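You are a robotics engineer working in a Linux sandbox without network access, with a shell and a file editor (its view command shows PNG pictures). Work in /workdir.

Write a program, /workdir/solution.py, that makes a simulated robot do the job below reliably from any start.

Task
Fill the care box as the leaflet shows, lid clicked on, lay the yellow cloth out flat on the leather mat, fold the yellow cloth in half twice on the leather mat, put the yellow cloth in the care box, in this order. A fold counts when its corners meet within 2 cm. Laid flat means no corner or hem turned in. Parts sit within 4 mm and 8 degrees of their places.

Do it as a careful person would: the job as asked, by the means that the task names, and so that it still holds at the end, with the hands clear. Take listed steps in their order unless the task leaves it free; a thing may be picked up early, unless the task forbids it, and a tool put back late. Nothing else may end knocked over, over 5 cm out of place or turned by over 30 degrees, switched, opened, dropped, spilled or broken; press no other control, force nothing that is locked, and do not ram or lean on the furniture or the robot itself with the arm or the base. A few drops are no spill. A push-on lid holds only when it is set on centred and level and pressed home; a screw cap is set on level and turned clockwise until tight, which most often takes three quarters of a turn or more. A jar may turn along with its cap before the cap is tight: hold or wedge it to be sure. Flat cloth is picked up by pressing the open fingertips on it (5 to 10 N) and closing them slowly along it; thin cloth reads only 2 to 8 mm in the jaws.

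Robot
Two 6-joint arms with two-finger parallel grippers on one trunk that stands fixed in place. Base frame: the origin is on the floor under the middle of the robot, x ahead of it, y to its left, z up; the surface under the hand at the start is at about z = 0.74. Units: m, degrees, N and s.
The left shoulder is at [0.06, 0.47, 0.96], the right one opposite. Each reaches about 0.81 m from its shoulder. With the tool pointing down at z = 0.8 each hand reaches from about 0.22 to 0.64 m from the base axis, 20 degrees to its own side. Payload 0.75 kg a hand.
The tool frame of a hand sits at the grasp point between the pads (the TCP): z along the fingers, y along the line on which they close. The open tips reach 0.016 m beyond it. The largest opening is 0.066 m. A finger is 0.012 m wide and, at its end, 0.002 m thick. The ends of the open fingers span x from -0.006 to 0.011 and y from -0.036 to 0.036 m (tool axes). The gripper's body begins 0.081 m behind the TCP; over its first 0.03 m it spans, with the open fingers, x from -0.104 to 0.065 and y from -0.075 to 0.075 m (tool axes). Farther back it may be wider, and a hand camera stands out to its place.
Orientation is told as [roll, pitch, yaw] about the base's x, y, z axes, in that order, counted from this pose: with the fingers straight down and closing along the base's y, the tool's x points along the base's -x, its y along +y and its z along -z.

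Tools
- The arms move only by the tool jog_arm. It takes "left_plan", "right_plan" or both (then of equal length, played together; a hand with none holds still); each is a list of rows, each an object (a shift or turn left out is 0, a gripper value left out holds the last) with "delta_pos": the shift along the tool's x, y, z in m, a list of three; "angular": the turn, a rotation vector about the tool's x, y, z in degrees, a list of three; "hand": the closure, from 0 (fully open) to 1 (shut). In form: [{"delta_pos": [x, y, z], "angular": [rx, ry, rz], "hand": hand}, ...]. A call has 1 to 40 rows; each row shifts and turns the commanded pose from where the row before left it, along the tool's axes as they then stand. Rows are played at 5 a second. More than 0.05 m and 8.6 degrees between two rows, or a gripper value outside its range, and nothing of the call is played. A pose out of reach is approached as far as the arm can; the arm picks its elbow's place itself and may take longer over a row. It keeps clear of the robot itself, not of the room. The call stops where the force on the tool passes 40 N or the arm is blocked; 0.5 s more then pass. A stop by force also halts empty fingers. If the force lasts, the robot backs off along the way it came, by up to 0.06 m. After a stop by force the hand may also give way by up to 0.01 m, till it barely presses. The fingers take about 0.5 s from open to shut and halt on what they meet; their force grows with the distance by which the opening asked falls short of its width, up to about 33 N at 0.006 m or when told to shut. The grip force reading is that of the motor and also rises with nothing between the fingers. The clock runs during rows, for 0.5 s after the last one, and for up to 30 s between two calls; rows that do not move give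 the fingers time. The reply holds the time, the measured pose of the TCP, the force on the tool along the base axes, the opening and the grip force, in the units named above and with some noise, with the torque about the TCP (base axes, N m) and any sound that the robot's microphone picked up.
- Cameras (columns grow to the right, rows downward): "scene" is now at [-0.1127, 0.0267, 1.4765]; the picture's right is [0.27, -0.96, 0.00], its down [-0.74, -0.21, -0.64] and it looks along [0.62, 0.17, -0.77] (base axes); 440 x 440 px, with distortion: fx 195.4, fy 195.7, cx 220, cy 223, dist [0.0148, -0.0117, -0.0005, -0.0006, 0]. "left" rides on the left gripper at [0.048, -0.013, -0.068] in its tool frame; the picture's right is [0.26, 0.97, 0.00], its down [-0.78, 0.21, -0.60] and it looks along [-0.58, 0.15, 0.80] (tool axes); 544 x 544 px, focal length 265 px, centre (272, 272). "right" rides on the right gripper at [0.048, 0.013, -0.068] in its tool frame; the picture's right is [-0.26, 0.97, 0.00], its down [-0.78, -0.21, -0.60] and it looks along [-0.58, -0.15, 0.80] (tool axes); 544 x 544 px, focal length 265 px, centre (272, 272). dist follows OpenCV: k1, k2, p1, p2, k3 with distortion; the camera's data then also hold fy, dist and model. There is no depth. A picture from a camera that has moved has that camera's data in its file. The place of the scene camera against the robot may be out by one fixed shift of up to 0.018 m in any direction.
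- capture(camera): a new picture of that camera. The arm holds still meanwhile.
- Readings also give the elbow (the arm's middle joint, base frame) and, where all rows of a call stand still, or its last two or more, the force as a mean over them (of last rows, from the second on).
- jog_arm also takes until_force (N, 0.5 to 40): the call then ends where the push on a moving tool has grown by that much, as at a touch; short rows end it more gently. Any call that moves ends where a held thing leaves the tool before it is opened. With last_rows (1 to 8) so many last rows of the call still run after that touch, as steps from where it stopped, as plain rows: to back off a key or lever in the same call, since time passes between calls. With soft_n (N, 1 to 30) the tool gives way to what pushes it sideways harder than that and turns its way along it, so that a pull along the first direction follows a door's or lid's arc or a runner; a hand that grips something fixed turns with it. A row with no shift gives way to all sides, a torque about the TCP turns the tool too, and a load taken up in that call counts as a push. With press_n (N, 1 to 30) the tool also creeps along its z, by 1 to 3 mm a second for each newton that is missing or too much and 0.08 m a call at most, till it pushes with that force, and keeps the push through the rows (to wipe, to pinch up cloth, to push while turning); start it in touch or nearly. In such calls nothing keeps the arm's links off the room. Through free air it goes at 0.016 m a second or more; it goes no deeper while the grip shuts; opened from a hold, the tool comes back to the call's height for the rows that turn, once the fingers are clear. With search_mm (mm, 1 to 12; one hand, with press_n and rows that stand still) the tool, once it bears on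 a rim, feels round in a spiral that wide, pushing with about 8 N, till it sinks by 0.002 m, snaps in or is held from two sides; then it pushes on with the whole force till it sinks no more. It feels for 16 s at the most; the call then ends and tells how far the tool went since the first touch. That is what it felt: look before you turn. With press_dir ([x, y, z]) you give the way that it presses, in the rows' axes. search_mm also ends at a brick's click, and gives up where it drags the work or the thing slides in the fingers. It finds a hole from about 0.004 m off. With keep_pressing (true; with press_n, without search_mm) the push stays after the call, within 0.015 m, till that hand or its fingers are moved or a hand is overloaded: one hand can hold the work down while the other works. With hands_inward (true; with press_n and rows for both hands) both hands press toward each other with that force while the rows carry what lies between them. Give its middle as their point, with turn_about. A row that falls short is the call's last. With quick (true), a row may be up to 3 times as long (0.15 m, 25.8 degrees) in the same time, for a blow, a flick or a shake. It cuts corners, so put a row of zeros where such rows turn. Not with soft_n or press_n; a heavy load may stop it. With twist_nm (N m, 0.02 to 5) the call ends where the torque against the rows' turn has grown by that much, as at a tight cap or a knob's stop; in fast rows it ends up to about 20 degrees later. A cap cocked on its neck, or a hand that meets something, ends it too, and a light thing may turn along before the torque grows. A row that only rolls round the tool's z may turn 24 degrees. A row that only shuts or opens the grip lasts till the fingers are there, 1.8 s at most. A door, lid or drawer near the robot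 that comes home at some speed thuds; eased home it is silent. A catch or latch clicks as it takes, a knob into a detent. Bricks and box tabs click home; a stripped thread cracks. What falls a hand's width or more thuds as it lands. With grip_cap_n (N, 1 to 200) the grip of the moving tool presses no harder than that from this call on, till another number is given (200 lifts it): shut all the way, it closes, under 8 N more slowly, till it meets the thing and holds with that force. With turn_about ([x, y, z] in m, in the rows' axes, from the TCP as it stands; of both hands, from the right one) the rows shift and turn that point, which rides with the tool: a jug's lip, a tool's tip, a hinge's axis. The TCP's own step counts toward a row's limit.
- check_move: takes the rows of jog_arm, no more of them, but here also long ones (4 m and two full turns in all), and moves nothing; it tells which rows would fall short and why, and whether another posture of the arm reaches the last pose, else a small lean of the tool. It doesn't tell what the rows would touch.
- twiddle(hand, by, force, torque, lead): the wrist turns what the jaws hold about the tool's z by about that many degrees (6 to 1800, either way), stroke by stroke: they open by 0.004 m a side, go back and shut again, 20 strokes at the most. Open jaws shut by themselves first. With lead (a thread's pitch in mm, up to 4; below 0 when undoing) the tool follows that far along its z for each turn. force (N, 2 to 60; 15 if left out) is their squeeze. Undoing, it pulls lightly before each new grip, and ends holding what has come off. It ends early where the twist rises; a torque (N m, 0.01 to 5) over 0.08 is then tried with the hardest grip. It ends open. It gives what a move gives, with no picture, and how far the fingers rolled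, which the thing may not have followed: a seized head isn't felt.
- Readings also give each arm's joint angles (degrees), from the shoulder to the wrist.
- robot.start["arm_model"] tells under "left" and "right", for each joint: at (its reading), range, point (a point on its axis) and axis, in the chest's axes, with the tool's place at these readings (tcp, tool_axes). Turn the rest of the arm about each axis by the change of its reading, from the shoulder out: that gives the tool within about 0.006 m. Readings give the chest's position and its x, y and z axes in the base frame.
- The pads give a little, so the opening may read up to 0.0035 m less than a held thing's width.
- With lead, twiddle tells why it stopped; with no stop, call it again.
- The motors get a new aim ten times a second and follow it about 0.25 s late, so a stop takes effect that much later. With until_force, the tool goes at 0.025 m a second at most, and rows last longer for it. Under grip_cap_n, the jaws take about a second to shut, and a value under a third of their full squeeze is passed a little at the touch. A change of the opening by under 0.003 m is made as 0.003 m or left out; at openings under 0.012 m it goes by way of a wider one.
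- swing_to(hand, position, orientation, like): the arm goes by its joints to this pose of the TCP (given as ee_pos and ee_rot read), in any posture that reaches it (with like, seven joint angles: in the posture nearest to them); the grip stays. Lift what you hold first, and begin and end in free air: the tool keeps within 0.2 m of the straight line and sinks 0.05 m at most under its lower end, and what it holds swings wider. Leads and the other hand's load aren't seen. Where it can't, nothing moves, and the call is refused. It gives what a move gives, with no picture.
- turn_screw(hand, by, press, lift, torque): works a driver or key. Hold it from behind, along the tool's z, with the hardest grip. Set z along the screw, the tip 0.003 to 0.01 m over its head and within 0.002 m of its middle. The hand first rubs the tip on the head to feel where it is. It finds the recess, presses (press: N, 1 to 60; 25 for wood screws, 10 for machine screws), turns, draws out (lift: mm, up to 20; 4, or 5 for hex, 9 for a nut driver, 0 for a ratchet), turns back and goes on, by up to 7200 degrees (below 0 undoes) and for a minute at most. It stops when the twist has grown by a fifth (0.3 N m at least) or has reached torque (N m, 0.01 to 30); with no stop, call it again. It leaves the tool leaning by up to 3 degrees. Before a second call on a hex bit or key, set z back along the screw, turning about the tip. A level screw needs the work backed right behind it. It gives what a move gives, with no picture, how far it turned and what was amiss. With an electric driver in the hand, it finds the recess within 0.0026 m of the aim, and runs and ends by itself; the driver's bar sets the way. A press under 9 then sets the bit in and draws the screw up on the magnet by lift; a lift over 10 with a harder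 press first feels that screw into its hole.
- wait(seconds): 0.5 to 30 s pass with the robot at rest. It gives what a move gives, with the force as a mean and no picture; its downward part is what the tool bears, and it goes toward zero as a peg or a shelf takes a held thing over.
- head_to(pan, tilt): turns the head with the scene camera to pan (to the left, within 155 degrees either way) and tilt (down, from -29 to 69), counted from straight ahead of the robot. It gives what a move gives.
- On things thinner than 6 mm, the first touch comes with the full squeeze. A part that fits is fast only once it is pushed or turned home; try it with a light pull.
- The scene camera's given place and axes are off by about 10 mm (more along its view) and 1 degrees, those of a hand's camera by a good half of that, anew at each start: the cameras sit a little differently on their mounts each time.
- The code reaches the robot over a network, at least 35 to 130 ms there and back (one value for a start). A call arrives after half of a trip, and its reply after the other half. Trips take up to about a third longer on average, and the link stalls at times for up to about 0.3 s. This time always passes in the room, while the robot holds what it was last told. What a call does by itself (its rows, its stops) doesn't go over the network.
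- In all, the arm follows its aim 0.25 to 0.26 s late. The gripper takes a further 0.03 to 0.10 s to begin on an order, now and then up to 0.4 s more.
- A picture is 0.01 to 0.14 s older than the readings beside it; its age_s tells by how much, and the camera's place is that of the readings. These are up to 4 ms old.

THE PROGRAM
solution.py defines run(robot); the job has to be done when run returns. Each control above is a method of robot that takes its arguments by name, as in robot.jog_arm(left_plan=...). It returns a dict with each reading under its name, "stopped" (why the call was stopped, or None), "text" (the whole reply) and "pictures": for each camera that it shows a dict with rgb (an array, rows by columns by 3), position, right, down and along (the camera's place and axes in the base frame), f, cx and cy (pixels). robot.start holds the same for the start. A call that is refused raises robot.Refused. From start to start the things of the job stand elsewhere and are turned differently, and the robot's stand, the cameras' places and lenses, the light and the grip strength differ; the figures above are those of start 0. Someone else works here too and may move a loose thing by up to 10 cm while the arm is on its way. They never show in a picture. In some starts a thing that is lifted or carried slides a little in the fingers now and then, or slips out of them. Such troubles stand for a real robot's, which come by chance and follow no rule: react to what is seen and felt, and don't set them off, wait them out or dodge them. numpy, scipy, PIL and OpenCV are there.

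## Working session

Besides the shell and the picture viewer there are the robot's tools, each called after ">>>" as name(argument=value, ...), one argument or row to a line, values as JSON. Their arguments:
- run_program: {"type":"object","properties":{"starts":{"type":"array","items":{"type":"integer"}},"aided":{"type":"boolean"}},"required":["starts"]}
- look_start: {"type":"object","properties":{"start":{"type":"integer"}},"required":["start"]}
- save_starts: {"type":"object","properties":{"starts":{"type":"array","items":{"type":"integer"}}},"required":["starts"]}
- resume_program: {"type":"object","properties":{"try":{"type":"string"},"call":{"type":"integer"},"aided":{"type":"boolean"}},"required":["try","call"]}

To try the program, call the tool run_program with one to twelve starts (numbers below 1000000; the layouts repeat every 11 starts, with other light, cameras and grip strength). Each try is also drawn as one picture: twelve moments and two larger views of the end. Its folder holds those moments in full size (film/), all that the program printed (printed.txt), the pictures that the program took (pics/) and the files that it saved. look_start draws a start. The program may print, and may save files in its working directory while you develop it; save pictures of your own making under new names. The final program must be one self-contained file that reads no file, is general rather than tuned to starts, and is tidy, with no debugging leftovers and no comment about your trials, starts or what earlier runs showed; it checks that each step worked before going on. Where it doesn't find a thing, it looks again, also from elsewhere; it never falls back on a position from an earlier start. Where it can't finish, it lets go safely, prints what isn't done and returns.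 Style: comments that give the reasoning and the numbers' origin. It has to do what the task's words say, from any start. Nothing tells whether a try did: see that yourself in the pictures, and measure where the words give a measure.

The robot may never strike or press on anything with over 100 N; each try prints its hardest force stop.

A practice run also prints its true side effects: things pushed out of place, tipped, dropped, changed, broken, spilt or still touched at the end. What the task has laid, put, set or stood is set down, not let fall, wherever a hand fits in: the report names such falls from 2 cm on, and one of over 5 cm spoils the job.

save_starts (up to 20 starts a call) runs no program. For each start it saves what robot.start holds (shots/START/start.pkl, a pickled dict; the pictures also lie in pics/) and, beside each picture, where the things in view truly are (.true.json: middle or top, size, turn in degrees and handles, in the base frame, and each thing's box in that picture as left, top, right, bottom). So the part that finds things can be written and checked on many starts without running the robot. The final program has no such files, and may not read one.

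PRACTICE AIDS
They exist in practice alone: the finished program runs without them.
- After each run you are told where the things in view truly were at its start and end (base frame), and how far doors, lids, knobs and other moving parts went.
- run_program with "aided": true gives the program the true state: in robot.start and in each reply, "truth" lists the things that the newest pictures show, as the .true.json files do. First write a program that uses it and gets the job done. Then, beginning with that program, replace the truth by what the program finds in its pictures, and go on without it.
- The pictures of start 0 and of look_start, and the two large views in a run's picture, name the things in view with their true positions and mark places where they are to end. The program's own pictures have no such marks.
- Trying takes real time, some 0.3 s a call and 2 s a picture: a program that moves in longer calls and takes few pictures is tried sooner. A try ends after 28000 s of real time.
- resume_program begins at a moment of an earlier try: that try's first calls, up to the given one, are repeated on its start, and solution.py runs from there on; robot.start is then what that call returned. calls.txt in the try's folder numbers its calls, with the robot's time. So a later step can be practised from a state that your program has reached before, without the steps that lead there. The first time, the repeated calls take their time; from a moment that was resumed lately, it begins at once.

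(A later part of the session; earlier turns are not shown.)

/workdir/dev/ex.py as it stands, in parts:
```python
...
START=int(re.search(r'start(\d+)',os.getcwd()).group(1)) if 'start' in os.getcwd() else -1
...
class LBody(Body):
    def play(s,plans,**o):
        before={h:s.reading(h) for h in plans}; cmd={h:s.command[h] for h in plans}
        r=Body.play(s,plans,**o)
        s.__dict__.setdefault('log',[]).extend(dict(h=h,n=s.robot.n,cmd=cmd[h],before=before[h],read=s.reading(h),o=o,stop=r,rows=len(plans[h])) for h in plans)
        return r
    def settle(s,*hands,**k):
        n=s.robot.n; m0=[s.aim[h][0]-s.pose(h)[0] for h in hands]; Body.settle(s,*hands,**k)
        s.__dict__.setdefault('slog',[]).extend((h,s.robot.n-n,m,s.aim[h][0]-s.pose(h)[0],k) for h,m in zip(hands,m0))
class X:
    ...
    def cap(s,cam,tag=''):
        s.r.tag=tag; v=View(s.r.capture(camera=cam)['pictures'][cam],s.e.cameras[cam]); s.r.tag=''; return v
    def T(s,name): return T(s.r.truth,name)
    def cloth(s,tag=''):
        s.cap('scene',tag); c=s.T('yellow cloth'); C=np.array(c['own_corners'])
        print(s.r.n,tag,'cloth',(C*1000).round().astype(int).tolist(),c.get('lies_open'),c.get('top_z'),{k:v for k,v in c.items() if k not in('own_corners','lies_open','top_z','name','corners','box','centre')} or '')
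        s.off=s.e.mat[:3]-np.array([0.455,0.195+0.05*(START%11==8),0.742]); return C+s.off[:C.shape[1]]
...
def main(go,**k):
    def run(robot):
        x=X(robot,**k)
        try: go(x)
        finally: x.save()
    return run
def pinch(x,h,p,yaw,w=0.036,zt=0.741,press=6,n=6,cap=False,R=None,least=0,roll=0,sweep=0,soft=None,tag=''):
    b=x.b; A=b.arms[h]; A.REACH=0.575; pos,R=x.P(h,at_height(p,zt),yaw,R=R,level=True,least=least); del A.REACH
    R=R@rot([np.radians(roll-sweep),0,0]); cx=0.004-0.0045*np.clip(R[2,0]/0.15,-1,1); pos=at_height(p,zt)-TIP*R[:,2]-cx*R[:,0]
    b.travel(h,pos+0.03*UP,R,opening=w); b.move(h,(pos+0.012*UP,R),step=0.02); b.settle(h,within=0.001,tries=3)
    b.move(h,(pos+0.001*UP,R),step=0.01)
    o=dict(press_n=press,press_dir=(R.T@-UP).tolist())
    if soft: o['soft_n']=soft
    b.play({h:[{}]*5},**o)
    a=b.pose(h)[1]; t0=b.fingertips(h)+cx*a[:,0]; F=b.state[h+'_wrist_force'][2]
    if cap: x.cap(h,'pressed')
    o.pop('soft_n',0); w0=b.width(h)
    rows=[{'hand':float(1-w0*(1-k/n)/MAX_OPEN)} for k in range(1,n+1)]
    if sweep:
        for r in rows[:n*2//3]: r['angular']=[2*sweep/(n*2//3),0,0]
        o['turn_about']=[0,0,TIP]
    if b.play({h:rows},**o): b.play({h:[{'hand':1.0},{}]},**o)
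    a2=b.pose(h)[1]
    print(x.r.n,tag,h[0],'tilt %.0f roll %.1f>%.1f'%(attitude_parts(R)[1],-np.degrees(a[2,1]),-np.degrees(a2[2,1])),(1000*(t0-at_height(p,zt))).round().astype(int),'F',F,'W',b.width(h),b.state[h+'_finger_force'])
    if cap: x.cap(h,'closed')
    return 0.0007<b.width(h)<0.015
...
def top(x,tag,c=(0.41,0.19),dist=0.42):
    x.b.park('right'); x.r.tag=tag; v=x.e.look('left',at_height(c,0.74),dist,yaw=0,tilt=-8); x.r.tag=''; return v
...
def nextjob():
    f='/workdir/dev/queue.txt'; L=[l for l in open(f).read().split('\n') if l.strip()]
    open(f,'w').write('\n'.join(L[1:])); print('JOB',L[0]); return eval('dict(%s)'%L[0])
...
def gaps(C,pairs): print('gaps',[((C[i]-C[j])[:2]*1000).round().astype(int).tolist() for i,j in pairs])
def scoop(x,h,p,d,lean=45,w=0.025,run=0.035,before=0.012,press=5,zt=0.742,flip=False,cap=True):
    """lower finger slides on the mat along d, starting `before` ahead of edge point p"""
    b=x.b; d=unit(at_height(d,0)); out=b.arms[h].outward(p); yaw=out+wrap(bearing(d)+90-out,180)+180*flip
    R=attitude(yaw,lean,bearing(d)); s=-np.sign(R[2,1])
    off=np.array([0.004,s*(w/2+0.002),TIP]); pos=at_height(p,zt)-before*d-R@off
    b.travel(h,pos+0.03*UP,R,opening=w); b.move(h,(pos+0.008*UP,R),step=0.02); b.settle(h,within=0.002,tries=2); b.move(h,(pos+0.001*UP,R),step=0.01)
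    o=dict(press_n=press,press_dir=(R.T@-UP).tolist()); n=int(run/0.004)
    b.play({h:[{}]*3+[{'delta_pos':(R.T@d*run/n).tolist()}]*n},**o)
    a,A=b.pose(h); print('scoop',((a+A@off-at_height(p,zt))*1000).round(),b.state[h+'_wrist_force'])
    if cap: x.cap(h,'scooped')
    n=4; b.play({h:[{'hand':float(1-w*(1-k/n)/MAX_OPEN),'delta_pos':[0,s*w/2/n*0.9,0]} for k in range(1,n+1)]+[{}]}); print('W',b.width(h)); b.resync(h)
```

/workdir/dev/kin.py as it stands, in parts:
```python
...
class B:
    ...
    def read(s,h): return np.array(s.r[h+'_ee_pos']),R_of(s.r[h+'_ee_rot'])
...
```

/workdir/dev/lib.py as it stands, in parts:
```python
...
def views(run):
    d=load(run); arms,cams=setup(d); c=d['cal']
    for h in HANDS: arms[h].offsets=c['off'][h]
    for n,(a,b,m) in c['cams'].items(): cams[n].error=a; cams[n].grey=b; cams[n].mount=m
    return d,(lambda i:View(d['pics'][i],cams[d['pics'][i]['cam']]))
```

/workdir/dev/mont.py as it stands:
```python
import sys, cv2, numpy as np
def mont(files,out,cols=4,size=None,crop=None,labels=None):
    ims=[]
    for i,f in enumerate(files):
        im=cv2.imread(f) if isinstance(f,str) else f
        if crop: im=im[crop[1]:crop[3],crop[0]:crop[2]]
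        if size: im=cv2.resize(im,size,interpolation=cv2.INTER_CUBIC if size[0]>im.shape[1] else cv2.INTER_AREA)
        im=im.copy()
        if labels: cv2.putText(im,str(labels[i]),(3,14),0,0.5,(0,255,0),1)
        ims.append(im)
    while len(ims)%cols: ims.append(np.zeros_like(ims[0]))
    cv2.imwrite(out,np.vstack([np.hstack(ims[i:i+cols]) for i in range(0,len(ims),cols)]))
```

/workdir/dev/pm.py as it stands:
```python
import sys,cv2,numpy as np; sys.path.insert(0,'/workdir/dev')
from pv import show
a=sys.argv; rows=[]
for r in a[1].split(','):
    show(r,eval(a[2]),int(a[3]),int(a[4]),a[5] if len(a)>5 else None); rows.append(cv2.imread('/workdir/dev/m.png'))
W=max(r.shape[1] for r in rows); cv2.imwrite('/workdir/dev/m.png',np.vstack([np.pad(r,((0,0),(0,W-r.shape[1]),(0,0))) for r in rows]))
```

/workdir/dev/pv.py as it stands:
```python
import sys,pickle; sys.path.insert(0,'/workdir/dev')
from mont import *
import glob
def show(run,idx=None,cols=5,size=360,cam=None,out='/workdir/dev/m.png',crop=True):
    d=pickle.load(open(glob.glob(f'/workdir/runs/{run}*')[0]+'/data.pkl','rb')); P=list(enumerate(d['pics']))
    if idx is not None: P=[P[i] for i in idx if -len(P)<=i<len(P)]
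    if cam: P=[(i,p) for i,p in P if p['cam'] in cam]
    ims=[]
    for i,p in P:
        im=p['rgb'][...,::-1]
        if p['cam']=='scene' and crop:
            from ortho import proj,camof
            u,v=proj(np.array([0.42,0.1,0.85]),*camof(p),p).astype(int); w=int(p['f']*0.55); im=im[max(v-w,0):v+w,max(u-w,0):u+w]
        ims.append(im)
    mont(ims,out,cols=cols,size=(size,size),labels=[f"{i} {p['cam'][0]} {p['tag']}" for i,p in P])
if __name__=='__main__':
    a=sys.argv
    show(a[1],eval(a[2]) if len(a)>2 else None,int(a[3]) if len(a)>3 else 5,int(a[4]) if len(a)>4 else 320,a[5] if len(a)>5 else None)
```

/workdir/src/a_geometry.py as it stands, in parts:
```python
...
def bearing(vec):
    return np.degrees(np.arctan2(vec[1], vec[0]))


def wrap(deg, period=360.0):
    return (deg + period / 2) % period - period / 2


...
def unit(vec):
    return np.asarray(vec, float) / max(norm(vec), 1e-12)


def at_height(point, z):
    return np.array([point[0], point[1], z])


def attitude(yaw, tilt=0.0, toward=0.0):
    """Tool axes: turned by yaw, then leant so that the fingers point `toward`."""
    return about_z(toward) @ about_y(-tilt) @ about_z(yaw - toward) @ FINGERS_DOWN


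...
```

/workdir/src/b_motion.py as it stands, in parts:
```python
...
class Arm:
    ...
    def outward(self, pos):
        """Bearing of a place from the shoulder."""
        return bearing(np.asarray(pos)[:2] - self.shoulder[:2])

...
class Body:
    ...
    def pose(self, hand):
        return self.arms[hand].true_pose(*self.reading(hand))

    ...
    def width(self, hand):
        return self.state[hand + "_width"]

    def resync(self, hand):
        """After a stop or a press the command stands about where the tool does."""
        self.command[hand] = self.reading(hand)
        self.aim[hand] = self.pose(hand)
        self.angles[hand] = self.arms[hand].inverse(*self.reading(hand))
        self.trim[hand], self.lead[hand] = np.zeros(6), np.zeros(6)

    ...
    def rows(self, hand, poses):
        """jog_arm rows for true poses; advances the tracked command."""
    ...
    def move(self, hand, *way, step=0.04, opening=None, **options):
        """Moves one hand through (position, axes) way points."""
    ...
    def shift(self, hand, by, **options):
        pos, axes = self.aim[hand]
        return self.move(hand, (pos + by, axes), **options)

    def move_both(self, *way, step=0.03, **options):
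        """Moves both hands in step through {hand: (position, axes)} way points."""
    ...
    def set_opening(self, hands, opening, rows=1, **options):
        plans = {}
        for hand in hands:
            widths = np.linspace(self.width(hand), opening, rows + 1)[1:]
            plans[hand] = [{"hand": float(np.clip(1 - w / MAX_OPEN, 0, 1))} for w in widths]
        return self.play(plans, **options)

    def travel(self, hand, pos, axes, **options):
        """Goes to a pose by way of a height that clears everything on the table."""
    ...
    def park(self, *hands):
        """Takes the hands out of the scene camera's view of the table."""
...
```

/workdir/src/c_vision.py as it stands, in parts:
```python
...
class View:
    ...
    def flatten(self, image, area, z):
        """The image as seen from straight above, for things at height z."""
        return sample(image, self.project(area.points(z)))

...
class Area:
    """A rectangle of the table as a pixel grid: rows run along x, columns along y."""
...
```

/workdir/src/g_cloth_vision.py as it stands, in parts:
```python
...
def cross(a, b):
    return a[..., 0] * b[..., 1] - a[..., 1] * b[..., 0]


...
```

View /workdir/dev/m.png

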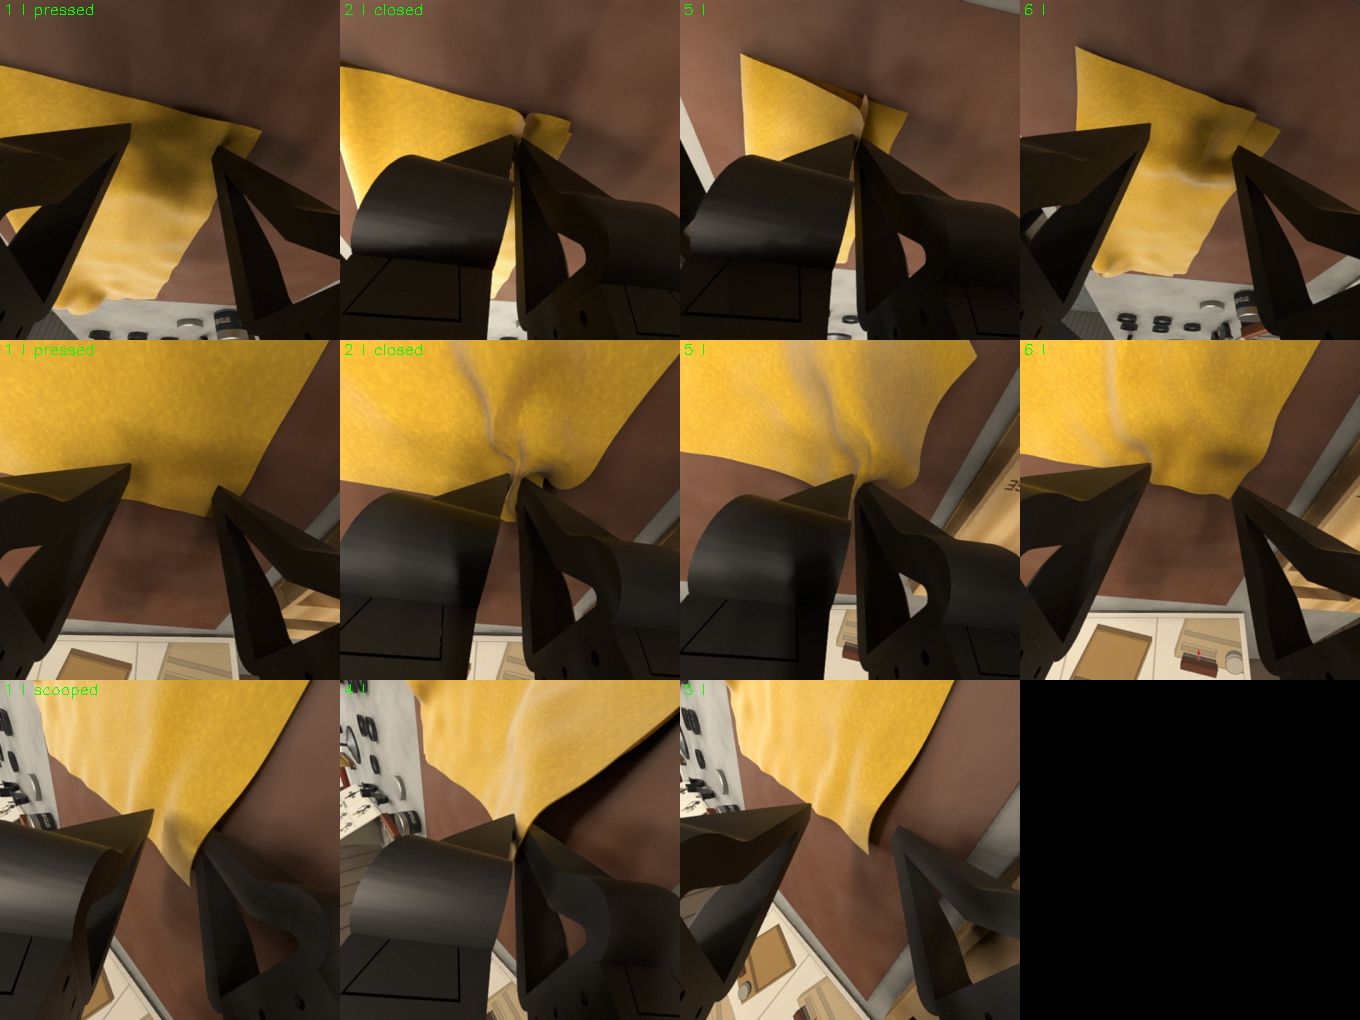

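```bash
cd /workdir; python3 - <<'EOF'
s=open('dev/ex.py').read()
s=s[:s.index('def scoop')]+'''def scoop(x,h,p,d,lean=45,w=0.025,run=0.035,before=0.012,press=5,zt=0.742,flip=False,cap=True,close=True,step=0.004,spin=0,tag=''):
    """lower finger slides on the mat along d, starting `before` ahead of edge point p"""
    b=x.b; d=unit(at_height(d,0)); out=b.arms[h].outward(p); yaw=out+wrap(bearing(d)+90-out,180)+180*flip
    R=attitude(yaw+spin,lean,bearing(d)); s=-np.sign(R[2,1])
    off=np.array([0.004,s*(w/2+0.002),TIP]); pos=at_height(p,zt)-before*d-R@off
    b.travel(h,pos+0.02*UP,R,opening=w); b.move(h,(pos+0.008*UP,R),step=0.02); b.settle(h,within=0.002,tries=2); b.move(h,(pos+0.001*UP,R),step=0.01)
    o=dict(press_n=press,press_dir=(R.T@-UP).tolist()); n=int(np.ceil(run/step))
    b.play({h:[{}]*3+[{'delta_pos':(R.T@d*run/n).tolist()}]*n},**o)
    a,A=b.pose(h); print('scoop',tag,((a+A@off-at_height(p,zt))*1000).round(),b.state[h+'_wrist_force'])
    if cap: x.cap(h,tag)
    if not close: return
    n=4; b.play({h:[{'hand':float(1-w*(1-k/n)/MAX_OPEN),'delta_pos':[0,s*w/2/n*0.9,0]} for k in range(1,n+1)]+[{}]}); print('W',b.width(h)); b.resync(h)
'''
open('dev/ex.py','w').write(s)
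EOF
cat > solution.py <<'EOF'
import sys; sys.path.insert(0,'/workdir/dev')
from ex import *
def go(x):
    J=nextjob(); b,e=x.b,x.e; C=x.cloth('start')
    for k,o in enumerate(J['L']):
        u=unit(at_height(C[3]-C[2],0)); p=C[0]+(C[3]-C[0])*(0.04+0.075*k)
        scoop(x,'left',p,-u,close=False,run=0.03,tag=str(o).replace("'",''),**o); b.shift('left',0.035*u+0.004*UP,step=0.012)
    b.park(); x.cloth('end')
run=main(go)
EOF
cat > dev/queue.txt <<'EOF'
L=[dict(lean=l,press=p) for l in (45,30,52) for p in (5,5,12,12)]
EOF
```

```text
(no output)
```

>>> resume_program(
  try="025_start0",
  call=190,
  aided=true,
)

```text
start 0: the program ran to its end; ended at 357 s after 94 calls; force stops 4, the hardest at 40 N; side effects: none; picture: runs/035_start0/film.png
truly, at the start (base frame, m): care box middle [0.435, 0.39, 0.753], turned -28.0 degrees; polish tin middle [0.567, -0.036, 0.759], turned -91.0 degrees; polish brush middle [0.638, -0.175, 0.757], turned 77.0 degrees; polish tin lid middle [0.513, -0.116, 0.745], turned -83.0 degrees; yellow cloth middle [0.389, -0.132, 0.758], its own corners [[0.358, -0.022, 0.741], [0.364, -0.124, 0.741], [0.49, -0.228, 0.741], [0.319, -0.151, 0.741]], 24% lying open; leather mat top [0.455, 0.195, 0.742], turned -90.0 degrees; care box top [0.418, 0.357, 0.747], turned -28.0 degrees; long candle arm middle [0.31, -0.595, 0.769], turned -90.0 degrees; candlestick foot middle [0.49, -0.595, 0.819], turned -90.0 degrees; drip pan middle [0.41, -0.355, 0.745], turned -90.0 degrees; drip pan middle [0.315, -0.355, 0.745], turned -90.0 degrees
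truly, at the end (base frame, m): care box middle [0.455, 0.514, 0.751], turned -91.0 degrees; polish tin middle [0.567, -0.036, 0.759], turned -91.0 degrees; polish brush middle [0.638, -0.175, 0.757], turned 77.0 degrees; polish tin lid middle [0.513, -0.116, 0.745], turned -83.0 degrees; yellow cloth middle [0.445, 0.181, 0.744], its own corners [[0.599, 0.322, 0.743], [0.578, 0.032, 0.743], [0.287, 0.046, 0.743], [0.314, 0.329, 0.744]], 94% lying open; leather mat top [0.455, 0.195, 0.742], turned -90.0 degrees; care box top [0.418, 0.514, 0.745], turned -91.0 degrees; flat offcut middle [0.265, 0.752, 0.888], turned -173.0 degrees; drip pan middle [0.315, -0.355, 0.745], turned -90.0 degrees; drip pan middle [0.41, -0.355, 0.745], turned -90.0 degrees; long candle arm middle [0.31, -0.595, 0.769], turned -90.0 degrees; drip pan middle [0.315, -0.26, 0.745], turned -90.0 degrees; drip pan middle [0.41, -0.26, 0.745], turned -90.0 degrees; drip pan middle [0.5, -0.307, 0.745], turned -90.0 degrees; candlestick foot middle [0.49, -0.595, 0.819], turned -90.0 degrees; large forged hook middle [0.07, 0.73, 0.883], turned -172.0 degrees
JOB L=[dict(lean=l,press=p) for l in (45,30,52) for p in (5,5,12,12)]
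1 start cloth [[588, 316, 743], [575, 25, 743], [282, 29, 743], [299, 318, 746]] 0.97 0.75 
scoop {lean: 45, press: 5} [9. 7. 2.] [-3.1, 6.5, 6.7]
scoop {lean: 45, press: 5} [8. 4. 2.] [-10.1, 15.0, 19.1]
scoop {lean: 45, press: 12} [7. 7. 1.] [-8.2, 10.5, 13.9]
scoop {lean: 45, press: 12} [ 10. -14.   2.] [-4.8, 2.6, 14.1]
scoop {lean: 30, press: 5} [  4. -11.   1.] [-5.1, 2.6, 6.7]
scoop {lean: 30, press: 5} [ -3. -17.   2.] [-4.6, 0.9, 2.0]
STOP 54 stopped in row 11 (left hand): the force on the tool passed its limit at 40 N (the readings are from after the stop); the commanded pose is now the measured one
scoop {lean: 30, press: 12} [1. 6. 2.] [3.1, -0.7, -1.2]
STOP 62 stopped in row 10 (left hand): the force on the tool passed its limit at 40 N (the readings are from after the stop); the commanded pose is now the measured one
scoop {lean: 30, press: 12} [3. 5. 1.] [2.6, -1.2, -0.2]
scoop {lean: 52, press: 5} [  3. -16.   2.] [-1.1, 1.6, 4.8]
scoop {lean: 52, press: 5} [  3. -15.   1.] [-2.1, 1.4, 3.4]
STOP 83 stopped in row 11 (left hand): the force on the tool passed its limit at 40 N (the readings are from after the stop); the commanded pose is now the measured one
scoop {lean: 52, press: 12} [11. -0.  1.] [-1.5, -0.5, 1.2]
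STOP 90 stopped in row 11 (left hand): the force on the tool passed its limit at 40 N (the readings are from after the stop); the commanded pose is now the measured one
scoop {lean: 52, press: 12} [10. -5.  1.] [0.2, -2.2, 0.1]
94 end cloth [[599, 322, 743], [578, 32, 743], [287, 46, 743], [314, 329, 744]] 0.94 0.754
```

```bash
cd /workdir; python3 dev/pm.py 035 'range(20)' 4 400 left
```

```text
(no output)
```

View /workdir/dev/m.png

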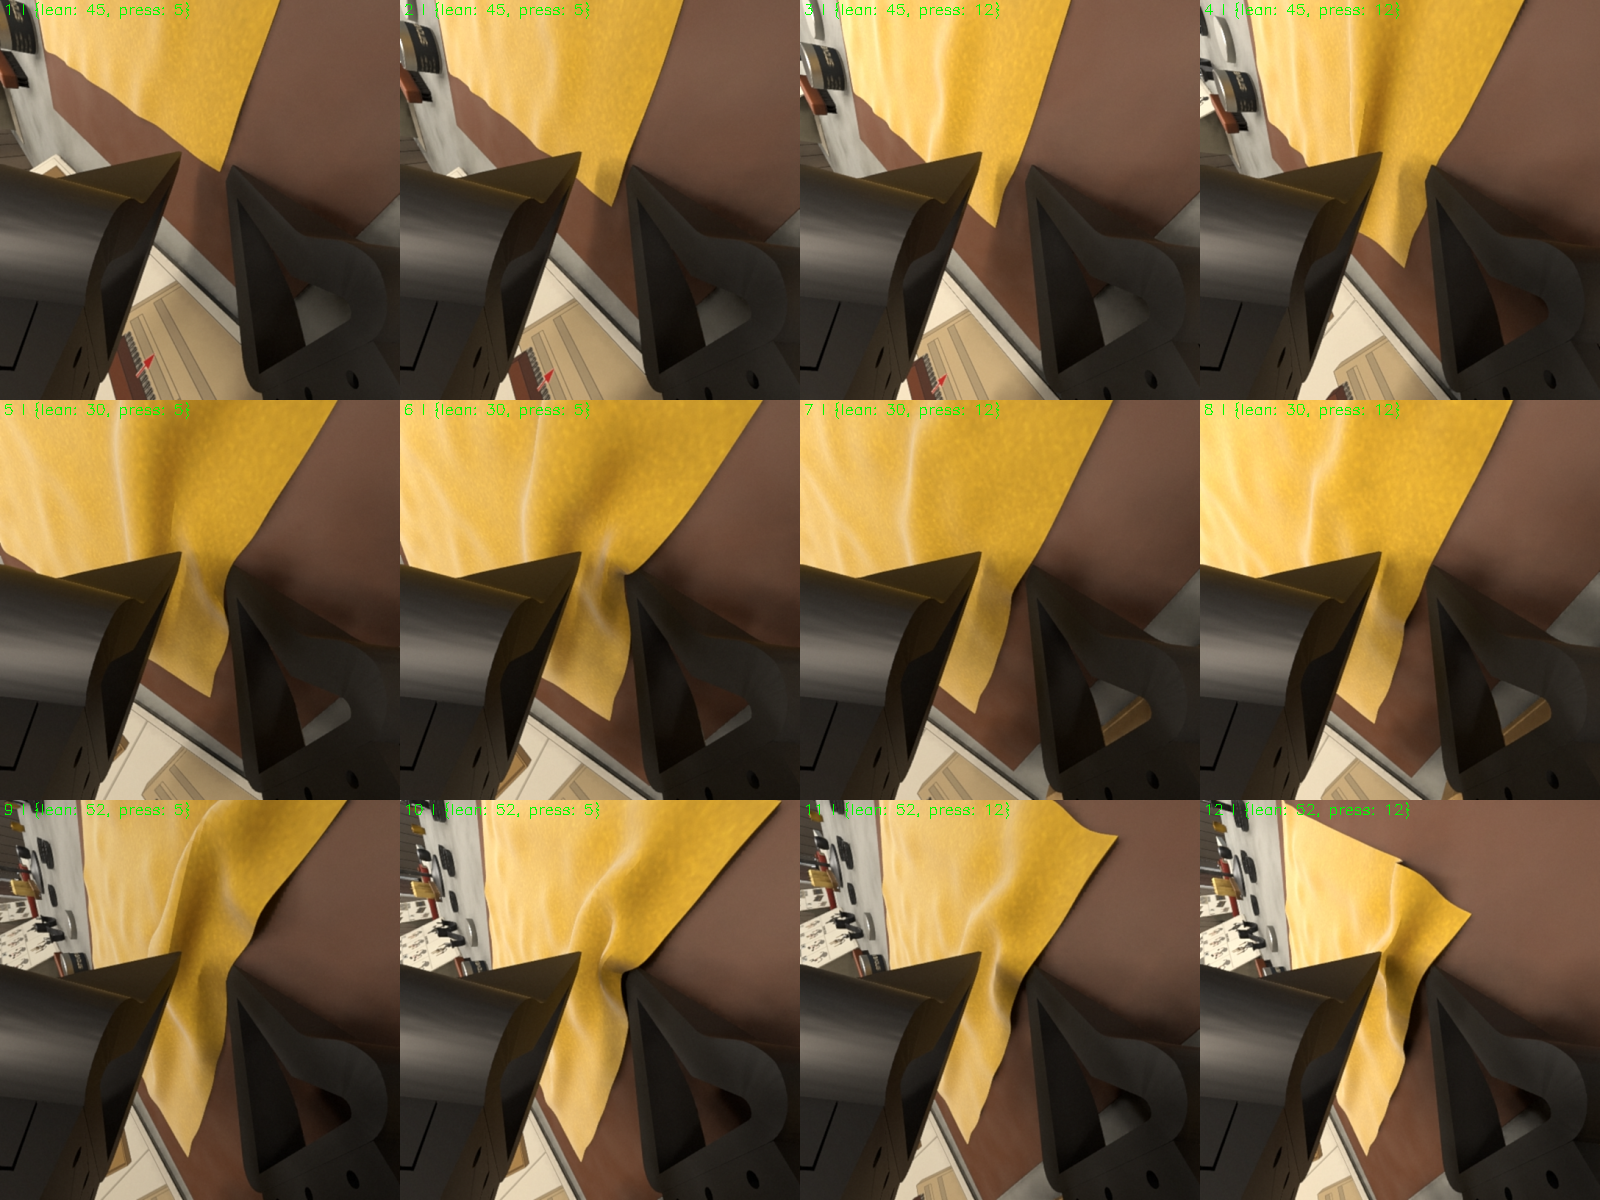

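```bash
cd /workdir/dev; cat > t_z.py <<'EOF'
from lib import *
ims=[]
for run in sys.argv[1].split(','):
    d,V=views(run+'_start0'); A=Area((0.27,-0.02),(0.55,0.36),0.0006)
    i=[i for i,p in enumerate(d['pics']) if p['tag']=='top' and p['cam']=='left'][int(sys.argv[2]) if len(sys.argv)>2 else 0]
    v=V(i); im=np.clip(v.flatten(v.rgb,A,0.746),0,255)[::-1,::-1,::-1]
    g=im.mean(2,keepdims=True); im=np.clip(im+2.0*(g-cv2.GaussianBlur(g,(0,0),12)[...,None]),0,255)
    ims.append(im.astype(np.uint8).copy())
mont(ims,'/workdir/dev/m.png',min(2,len(ims)),labels=sys.argv[1].split(','))
EOF
python3 t_z.py 027,028,029,031
```

```text
(no output)
```

View /workdir/dev/m.png

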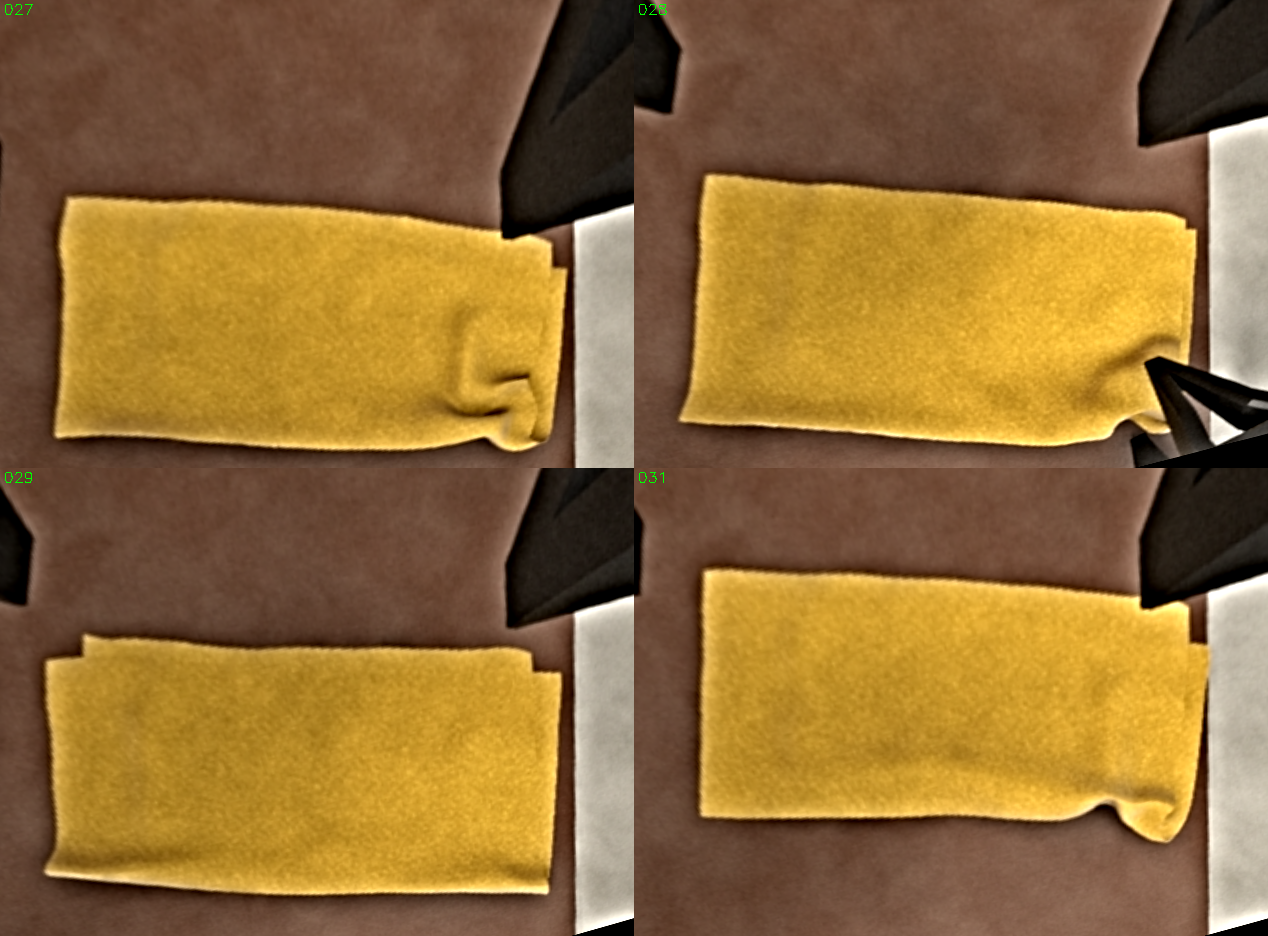

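```bash
cd /workdir; python3 - <<'EOF'
s=open('dev/ex.py').read()
s=s.replace("sweep=0,soft=None,tag=''):","sweep=0,soft=None,tag='',gcap=200,wend=0.0):")
s=s.replace("rows=[{'hand':float(1-w0*(1-k/n)/MAX_OPEN)} for k in range(1,n+1)]","rows=[{'hand':float(1-(wend+(w0-wend)*(1-k/n))/MAX_OPEN)} for k in range(1,n+1)]; o['grip_cap_n']=gcap")
s=s.replace("b.play({h:[{'hand':1.0},{}]},**o)","b.play({h:[rows[-1],{}]},**o)")
s=s.replace("if cap: x.cap(h,'pressed')","if cap==True: x.cap(h,'pressed')").replace("if cap: x.cap(h,'closed')","if cap: x.cap(h,tag or 'closed')")
s+='''
def quiet(x):
    x.cap('scene','q'); return np.array(x.T('yellow cloth')['own_corners'])+x.e.mat[:3]-np.array([0.455,0.195+0.05*(START%11==8),0.742])
'''
open('dev/ex.py','w').write(s)
EOF
cat > solution.py <<'EOF'
import sys; sys.path.insert(0,'/workdir/dev')
from ex import *
def go(x):
    J=nextjob(); b,e=x.b,x.e; C=x.cloth('start')
    for k,o in enumerate(J['L']):
        i,j=((0,3),(3,2))[k//3]; t=(0.2,0.5,0.8)[k%3]; a=unit(at_height(C[j]-C[i],0)); n=np.cross(UP,a); n*=np.sign(n@(C.mean(0)-C[i]))
        tag=str(o).replace("'",'').replace(' ',''); inn=o.pop('inn',0.02); o.setdefault('press',7); o.setdefault('w',0.05)
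        pinch(x,'left',C[i]+t*(C[j]-C[i])+inn*n,bearing(n),zt=0.743,R=attitude(bearing(n),o.pop('lean',0),bearing(n)),tag=tag,**o)
        b.shift('left',0.008*UP,step=0.004); x.cap('left',tag); w=b.width('left'); D=quiet(x); print('   intake',round(1000*((C[j]-C[i])@a-(D[j]-D[i])@a)),w,b.state['left_finger_force'])
        b.shift('left',0.03*UP,step=0.01); b.shift('left',-0.033*UP,step=0.01); b.set_opening(['left'],0.05,4); b.shift('left',0.04*UP); x.cap('left','after'); C=quiet(x)
    b.set_opening(['left'],0.066); top(x,'top',c=(0.47,0.19)); b.park(); x.cloth('end')
run=main(go)
EOF
cat > dev/queue.txt <<'EOF'
L=[dict(),dict(lean=30),dict(lean=30,gcap=6),dict(w=.06),dict(lean=20,w=.044),dict(lean=20,inn=.01)]
EOF
```

```text
(no output)
```

>>> resume_program(
  try="025_start0",
  call=190,
  aided=true,
)

```text
start 0: the program ran to its end; ended at 383 s after 107 calls; force stops 0; side effects: none; picture: runs/036_start0/film.png
truly, at the start (base frame, m): care box middle [0.435, 0.39, 0.753], turned -28.0 degrees; polish tin middle [0.567, -0.036, 0.759], turned -91.0 degrees; polish brush middle [0.638, -0.175, 0.757], turned 77.0 degrees; polish tin lid middle [0.513, -0.116, 0.745], turned -83.0 degrees; yellow cloth middle [0.389, -0.132, 0.758], its own corners [[0.358, -0.022, 0.741], [0.364, -0.124, 0.741], [0.49, -0.228, 0.741], [0.319, -0.151, 0.741]], 24% lying open; leather mat top [0.455, 0.195, 0.742], turned -90.0 degrees; care box top [0.418, 0.357, 0.747], turned -28.0 degrees; long candle arm middle [0.31, -0.595, 0.769], turned -90.0 degrees; candlestick foot middle [0.49, -0.595, 0.819], turned -90.0 degrees; drip pan middle [0.41, -0.355, 0.745], turned -90.0 degrees; drip pan middle [0.315, -0.355, 0.745], turned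 -90.0 degrees
truly, at the end (base frame, m): care box middle [0.452, 0.504, 0.751], turned -89.0 degrees; polish tin middle [0.567, -0.036, 0.759], turned -91.0 degrees; polish brush middle [0.638, -0.175, 0.757], turned 77.0 degrees; polish tin lid middle [0.513, -0.116, 0.745], turned -83.0 degrees; yellow cloth middle [0.437, 0.181, 0.744], its own corners [[0.593, 0.319, 0.743], [0.564, 0.026, 0.743], [0.277, 0.056, 0.743], [0.304, 0.326, 0.748]], 96% lying open; leather mat top [0.455, 0.195, 0.742], turned -90.0 degrees; care box top [0.415, 0.504, 0.745], turned -89.0 degrees; drip pan middle [0.315, -0.355, 0.745], turned -90.0 degrees; flat offcut middle [0.265, 0.752, 0.888], turned -173.0 degrees; drip pan middle [0.41, -0.355, 0.745], turned -90.0 degrees; long candle arm middle [0.31, -0.595, 0.769], turned -90.0 degrees; drip pan middle [0.315, -0.26, 0.745], turned -90.0 degrees; drip pan middle [0.41, -0.26, 0.745], turned -90.0 degrees; drip pan middle [0.5, -0.307, 0.745], turned -90.0 degrees; candlestick foot middle [0.49, -0.595, 0.819], turned -90.0 degrees; short candle arm middle [0.585, -0.32, 0.767], turned -90.0 degrees
JOB L=[dict(),dict(lean=30),dict(lean=30,gcap=6),dict(w=.06),dict(lean=20,w=.044),dict(lean=20,inn=.01)]
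1 start cloth [[588, 316, 743], [575, 25, 743], [282, 29, 743], [299, 318, 746]] 0.97 0.75 
STOP 7 stopped in row 5 (left hand): the held thing left the tool; the commanded pose is now the measured one
8 {} l tilt 0 roll -0.3>-1.1 [2 0 1] F 12.0 W 0.002 20.8
   intake 31 0.002 20.7
25 {lean:30} l tilt 30 roll -0.3>-0.8 [ 4 -3  1] F 10.9 W 0.002 25.2
   intake 26 0.002 24.5
42 {lean:30,gcap:6} l tilt 30 roll -0.2>-0.6 [ 4 -1  1] F 11.5 W 0.0032 3.3
   intake 11 0.002 8.1
59 {w:0.06} l tilt 0 roll 0.2>0.4 [0 0 1] F 8.6 W 0.002 9.7
   intake 26 0.002 9.8
76 {lean:20,w:0.044} l tilt 20 roll 0.1>0.6 [ 4 -2  0] F 10.2 W 0.0018 28.9
   intake 33 0.0018 28.6
92 {lean:20,inn:0.01} l tilt 20 roll 0.3>0.7 [ 1 -2  0] F 12.5 W 0.002 13.2
   intake 20 0.002 11.8
107 end cloth [[593, 319, 743], [564, 26, 743], [277, 56, 743], [304, 326, 748]] 0.96 0.754
```

```bash
cd /workdir; python3 dev/pm.py 036 'range(40)' 4 400 left
```

```text
(no output)
```

View /workdir/dev/m.png

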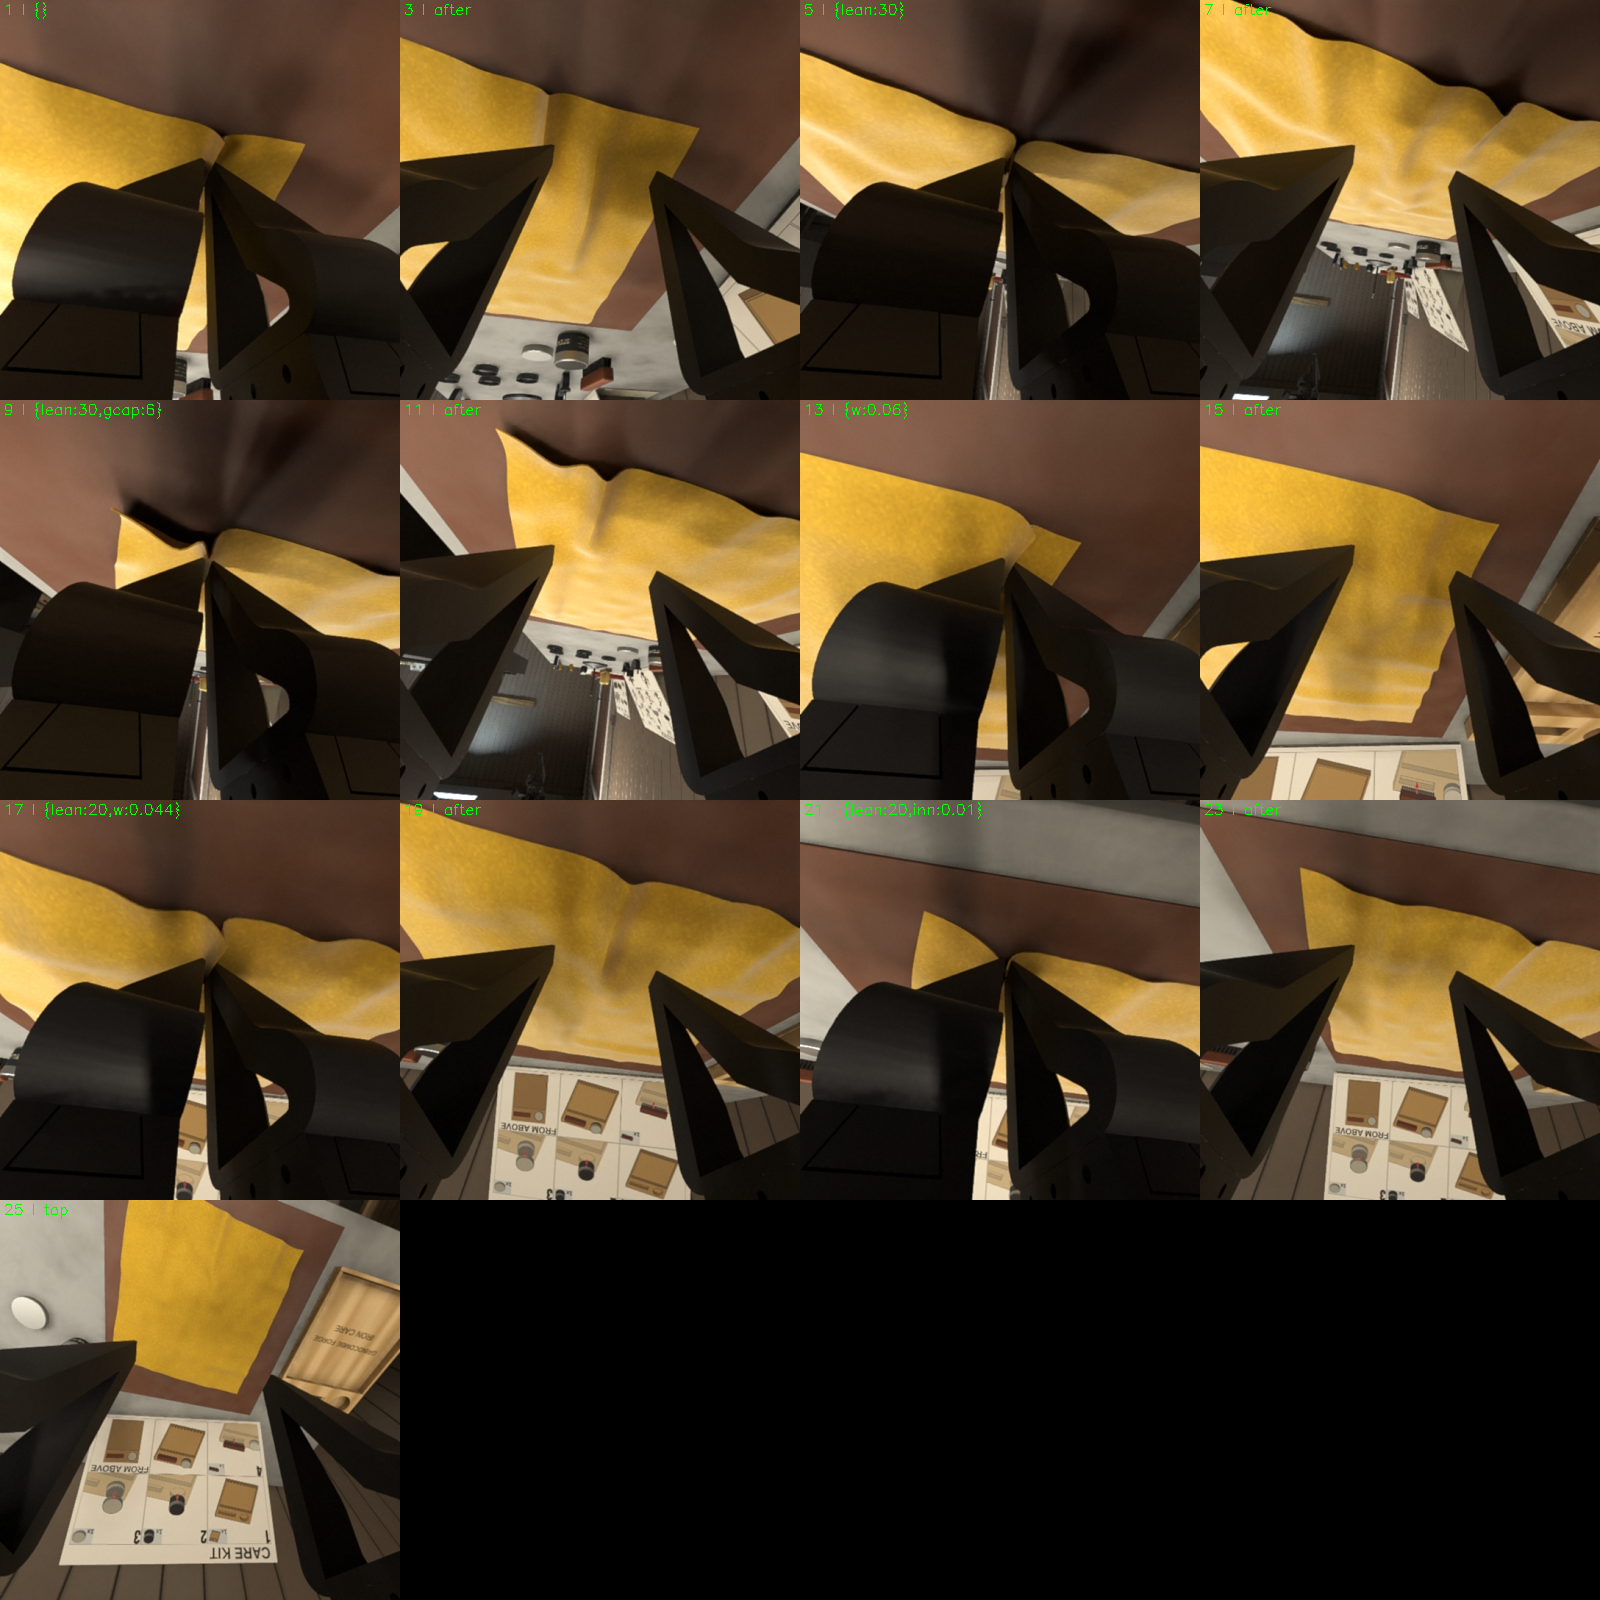

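```bash
cd /workdir; cat > solution.py <<'EOF'
import sys; sys.path.insert(0,'/workdir/dev')
from ex import *
def go(x):
    J=nextjob(); b,e=x.b,x.e; C=x.cloth('start')
    L,Rr=(C[0]+C[3])/2,(C[1]+C[2])/2; u=unit(at_height(L-Rr,0)); yaw=bearing(u); v=np.cross(UP,u); inn=J.get('inn',0.02); w=J.get('w',0.05); g=J.get('g',200)
    pinch(x,'left',L-inn*u,yaw-180,w=w,press=7,zt=0.743,gcap=g); x.cloth('l')
    pinch(x,'right',Rr+inn*u,yaw,w=w,press=7,zt=0.743,least=30,cap='c',gcap=g); x.cloth('r'); x.cap('left'); b.play({'right':[{}]*8}); x.cloth('r+'); x.cap('right')
    p0={h:b.pose(h) for h in HANDS}
    def at(z): return {h:(p0[h][0]+z*UP,p0[h][1]) for h in HANDS}
    b.move_both(at(0.05),step=0.01); x.cloth('up'); x.cap('right'); x.cap('left')
    b.move_both(at(0.003),step=0.01); b.set_opening(HANDS,0.05,4); b.move_both(at(0.04),step=0.01); x.cap('right'); x.cloth('end')
run=main(go)
EOF
cat > dev/queue.txt <<'EOF'
g=200
g=5
EOF
```

```text
(no output)
```

>>> resume_program(
  try="025_start0",
  call=190,
  aided=true,
)

```text
start 0: the program ran to its end; ended at 283 s after 33 calls; force stops 0; side effects: none; picture: runs/037_start0/film.png
truly, at the start (base frame, m): care box middle [0.435, 0.39, 0.753], turned -28.0 degrees; polish tin middle [0.567, -0.036, 0.759], turned -91.0 degrees; polish brush middle [0.638, -0.175, 0.757], turned 77.0 degrees; polish tin lid middle [0.513, -0.116, 0.745], turned -83.0 degrees; yellow cloth middle [0.389, -0.132, 0.758], its own corners [[0.358, -0.022, 0.741], [0.364, -0.124, 0.741], [0.49, -0.228, 0.741], [0.319, -0.151, 0.741]], 24% lying open; leather mat top [0.455, 0.195, 0.742], turned -90.0 degrees; care box top [0.418, 0.357, 0.747], turned -28.0 degrees; long candle arm middle [0.31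, -0.595, 0.769], turned -90.0 degrees; candlestick foot middle [0.49, -0.595, 0.819], turned -90.0 degrees; drip pan middle [0.41, -0.355, 0.745], turned -90.0 degrees; drip pan middle [0.315, -0.355, 0.745], turned -90.0 degrees
truly, at the end (base frame, m): care box middle [0.452, 0.504, 0.751], turned -89.0 degrees; polish tin lid middle [0.513, -0.116, 0.745], turned -83.0 degrees; yellow cloth middle [0.423, 0.178, 0.745], its own corners [[0.516, 0.346, 0.743], [0.576, 0.061, 0.743], [0.305, 0.024, 0.743], [0.291, 0.308, 0.746]], 84% lying open; leather mat top [0.455, 0.195, 0.742], turned -90.0 degrees; care box top [0.415, 0.504, 0.745], turned -89.0 degrees; drip pan middle [0.41, -0.26, 0.745], turned -90.0 degrees; drip pan middle [0.315, -0.26, 0.745], turned -90.0 degrees; care kit leaflet middle [0.791, 0.219, 0.873], turned -81.0 degrees; drip pan middle [0.5, -0.307, 0.745], turned -90.0 degrees; short candle arm middle [0.585, -0.32, 0.767], turned -90.0 degrees; drip pan middle [0.41, -0.355, 0.745], turned -90.0 degrees; drip pan middle [0.315, -0.355, 0.745], turned -90.0 degrees
JOB g=200
1 start cloth [[588, 316, 743], [575, 25, 743], [282, 29, 743], [299, 318, 746]] 0.97 0.75 
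9  l tilt 0 roll -0.4>-0.3 [0 1 1] F 11.7 W 0.0018 33.5
10 l cloth [[573, 324, 743], [576, 29, 743], [281, 34, 743], [316, 324, 746]] 0.94 0.757 
18  r tilt 30 roll 0.2>0.4 [3 3 0] F 7.1 W 0.0022 33.0
20 r cloth [[575, 319, 743], [554, 24, 743], [313, 22, 743], [314, 316, 747]] 0.86 0.768 
23 r+ cloth [[575, 319, 743], [554, 24, 743], [314, 22, 743], [314, 316, 747]] 0.86 0.768 
26 up cloth [[557, 317, 743], [542, 25, 743], [323, 23, 743], [321, 312, 747]] 0.78 0.799 
33 end cloth [[516, 346, 743], [576, 61, 743], [305, 24, 743], [291, 308, 746]] 0.84 0.769
```

>>> resume_program(
  try="025_start0",
  call=190,
  aided=true,
)

```text
start 0: the program ran to its end; ended at 291 s after 33 calls; force stops 0; side effects: none; picture: runs/038_start0/film.png
truly, at the start (base frame, m): care box middle [0.435, 0.39, 0.753], turned -28.0 degrees; polish tin middle [0.567, -0.036, 0.759], turned -91.0 degrees; polish brush middle [0.638, -0.175, 0.757], turned 77.0 degrees; polish tin lid middle [0.513, -0.116, 0.745], turned -83.0 degrees; yellow cloth middle [0.389, -0.132, 0.758], its own corners [[0.358, -0.022, 0.741], [0.364, -0.124, 0.741], [0.49, -0.228, 0.741], [0.319, -0.151, 0.741]], 24% lying open; leather mat top [0.455, 0.195, 0.742], turned -90.0 degrees; care box top [0.418, 0.357, 0.747], turned -28.0 degrees; long candle arm middle [0.31, -0.595, 0.769], turned -90.0 degrees; candlestick foot middle [0.49, -0.595, 0.819], turned -90.0 degrees; drip pan middle [0.41, -0.355, 0.745], turned -90.0 degrees; drip pan middle [0.315, -0.355, 0.745], turned -90.0 degrees
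truly, at the end (base frame, m): care box middle [0.452, 0.504, 0.751], turned -89.0 degrees; polish tin lid middle [0.513, -0.116, 0.745], turned -83.0 degrees; yellow cloth middle [0.426, 0.18, 0.745], its own corners [[0.518, 0.35, 0.743], [0.58, 0.066, 0.743], [0.311, 0.022, 0.743], [0.291, 0.306, 0.746]], 85% lying open; leather mat top [0.455, 0.195, 0.742], turned -90.0 degrees; care box top [0.415, 0.504, 0.745], turned -89.0 degrees; drip pan middle [0.41, -0.26, 0.745], turned -90.0 degrees; drip pan middle [0.315, -0.26, 0.745], turned -90.0 degrees; care kit leaflet middle [0.791, 0.219, 0.873], turned -81.0 degrees; drip pan middle [0.5, -0.307, 0.745], turned -90.0 degrees; short candle arm middle [0.585, -0.32, 0.767], turned -90.0 degrees; drip pan middle [0.41, -0.355, 0.745], turned -90.0 degrees; drip pan middle [0.315, -0.355, 0.745], turned -90.0 degrees
JOB g=5
1 start cloth [[588, 316, 743], [575, 25, 743], [282, 29, 743], [299, 318, 746]] 0.97 0.75 
9  l tilt 0 roll -0.4>-0.2 [0 1 1] F 11.7 W 0.002 27.7
10 l cloth [[572, 324, 743], [576, 30, 743], [282, 34, 743], [317, 324, 746]] 0.93 0.757 
18  r tilt 30 roll 0.2>0.5 [4 4 0] F 8.1 W 0.0022 19.8
20 r cloth [[573, 323, 743], [559, 28, 743], [314, 22, 743], [314, 316, 746]] 0.86 0.764 
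23 r+ cloth [[573, 323, 743], [559, 28, 743], [314, 22, 743], [314, 316, 747]] 0.86 0.764 
26 up cloth [[557, 321, 743], [550, 29, 743], [318, 25, 743], [321, 315, 747]] 0.78 0.799 
33 end cloth [[518, 350, 743], [580, 66, 743], [311, 22, 743], [291, 306, 746]] 0.85 0.766
```

```bash
cd /workdir; python3 dev/pm.py 037,038 'range(40)' 4 440 right
```

```text
(no output)
```

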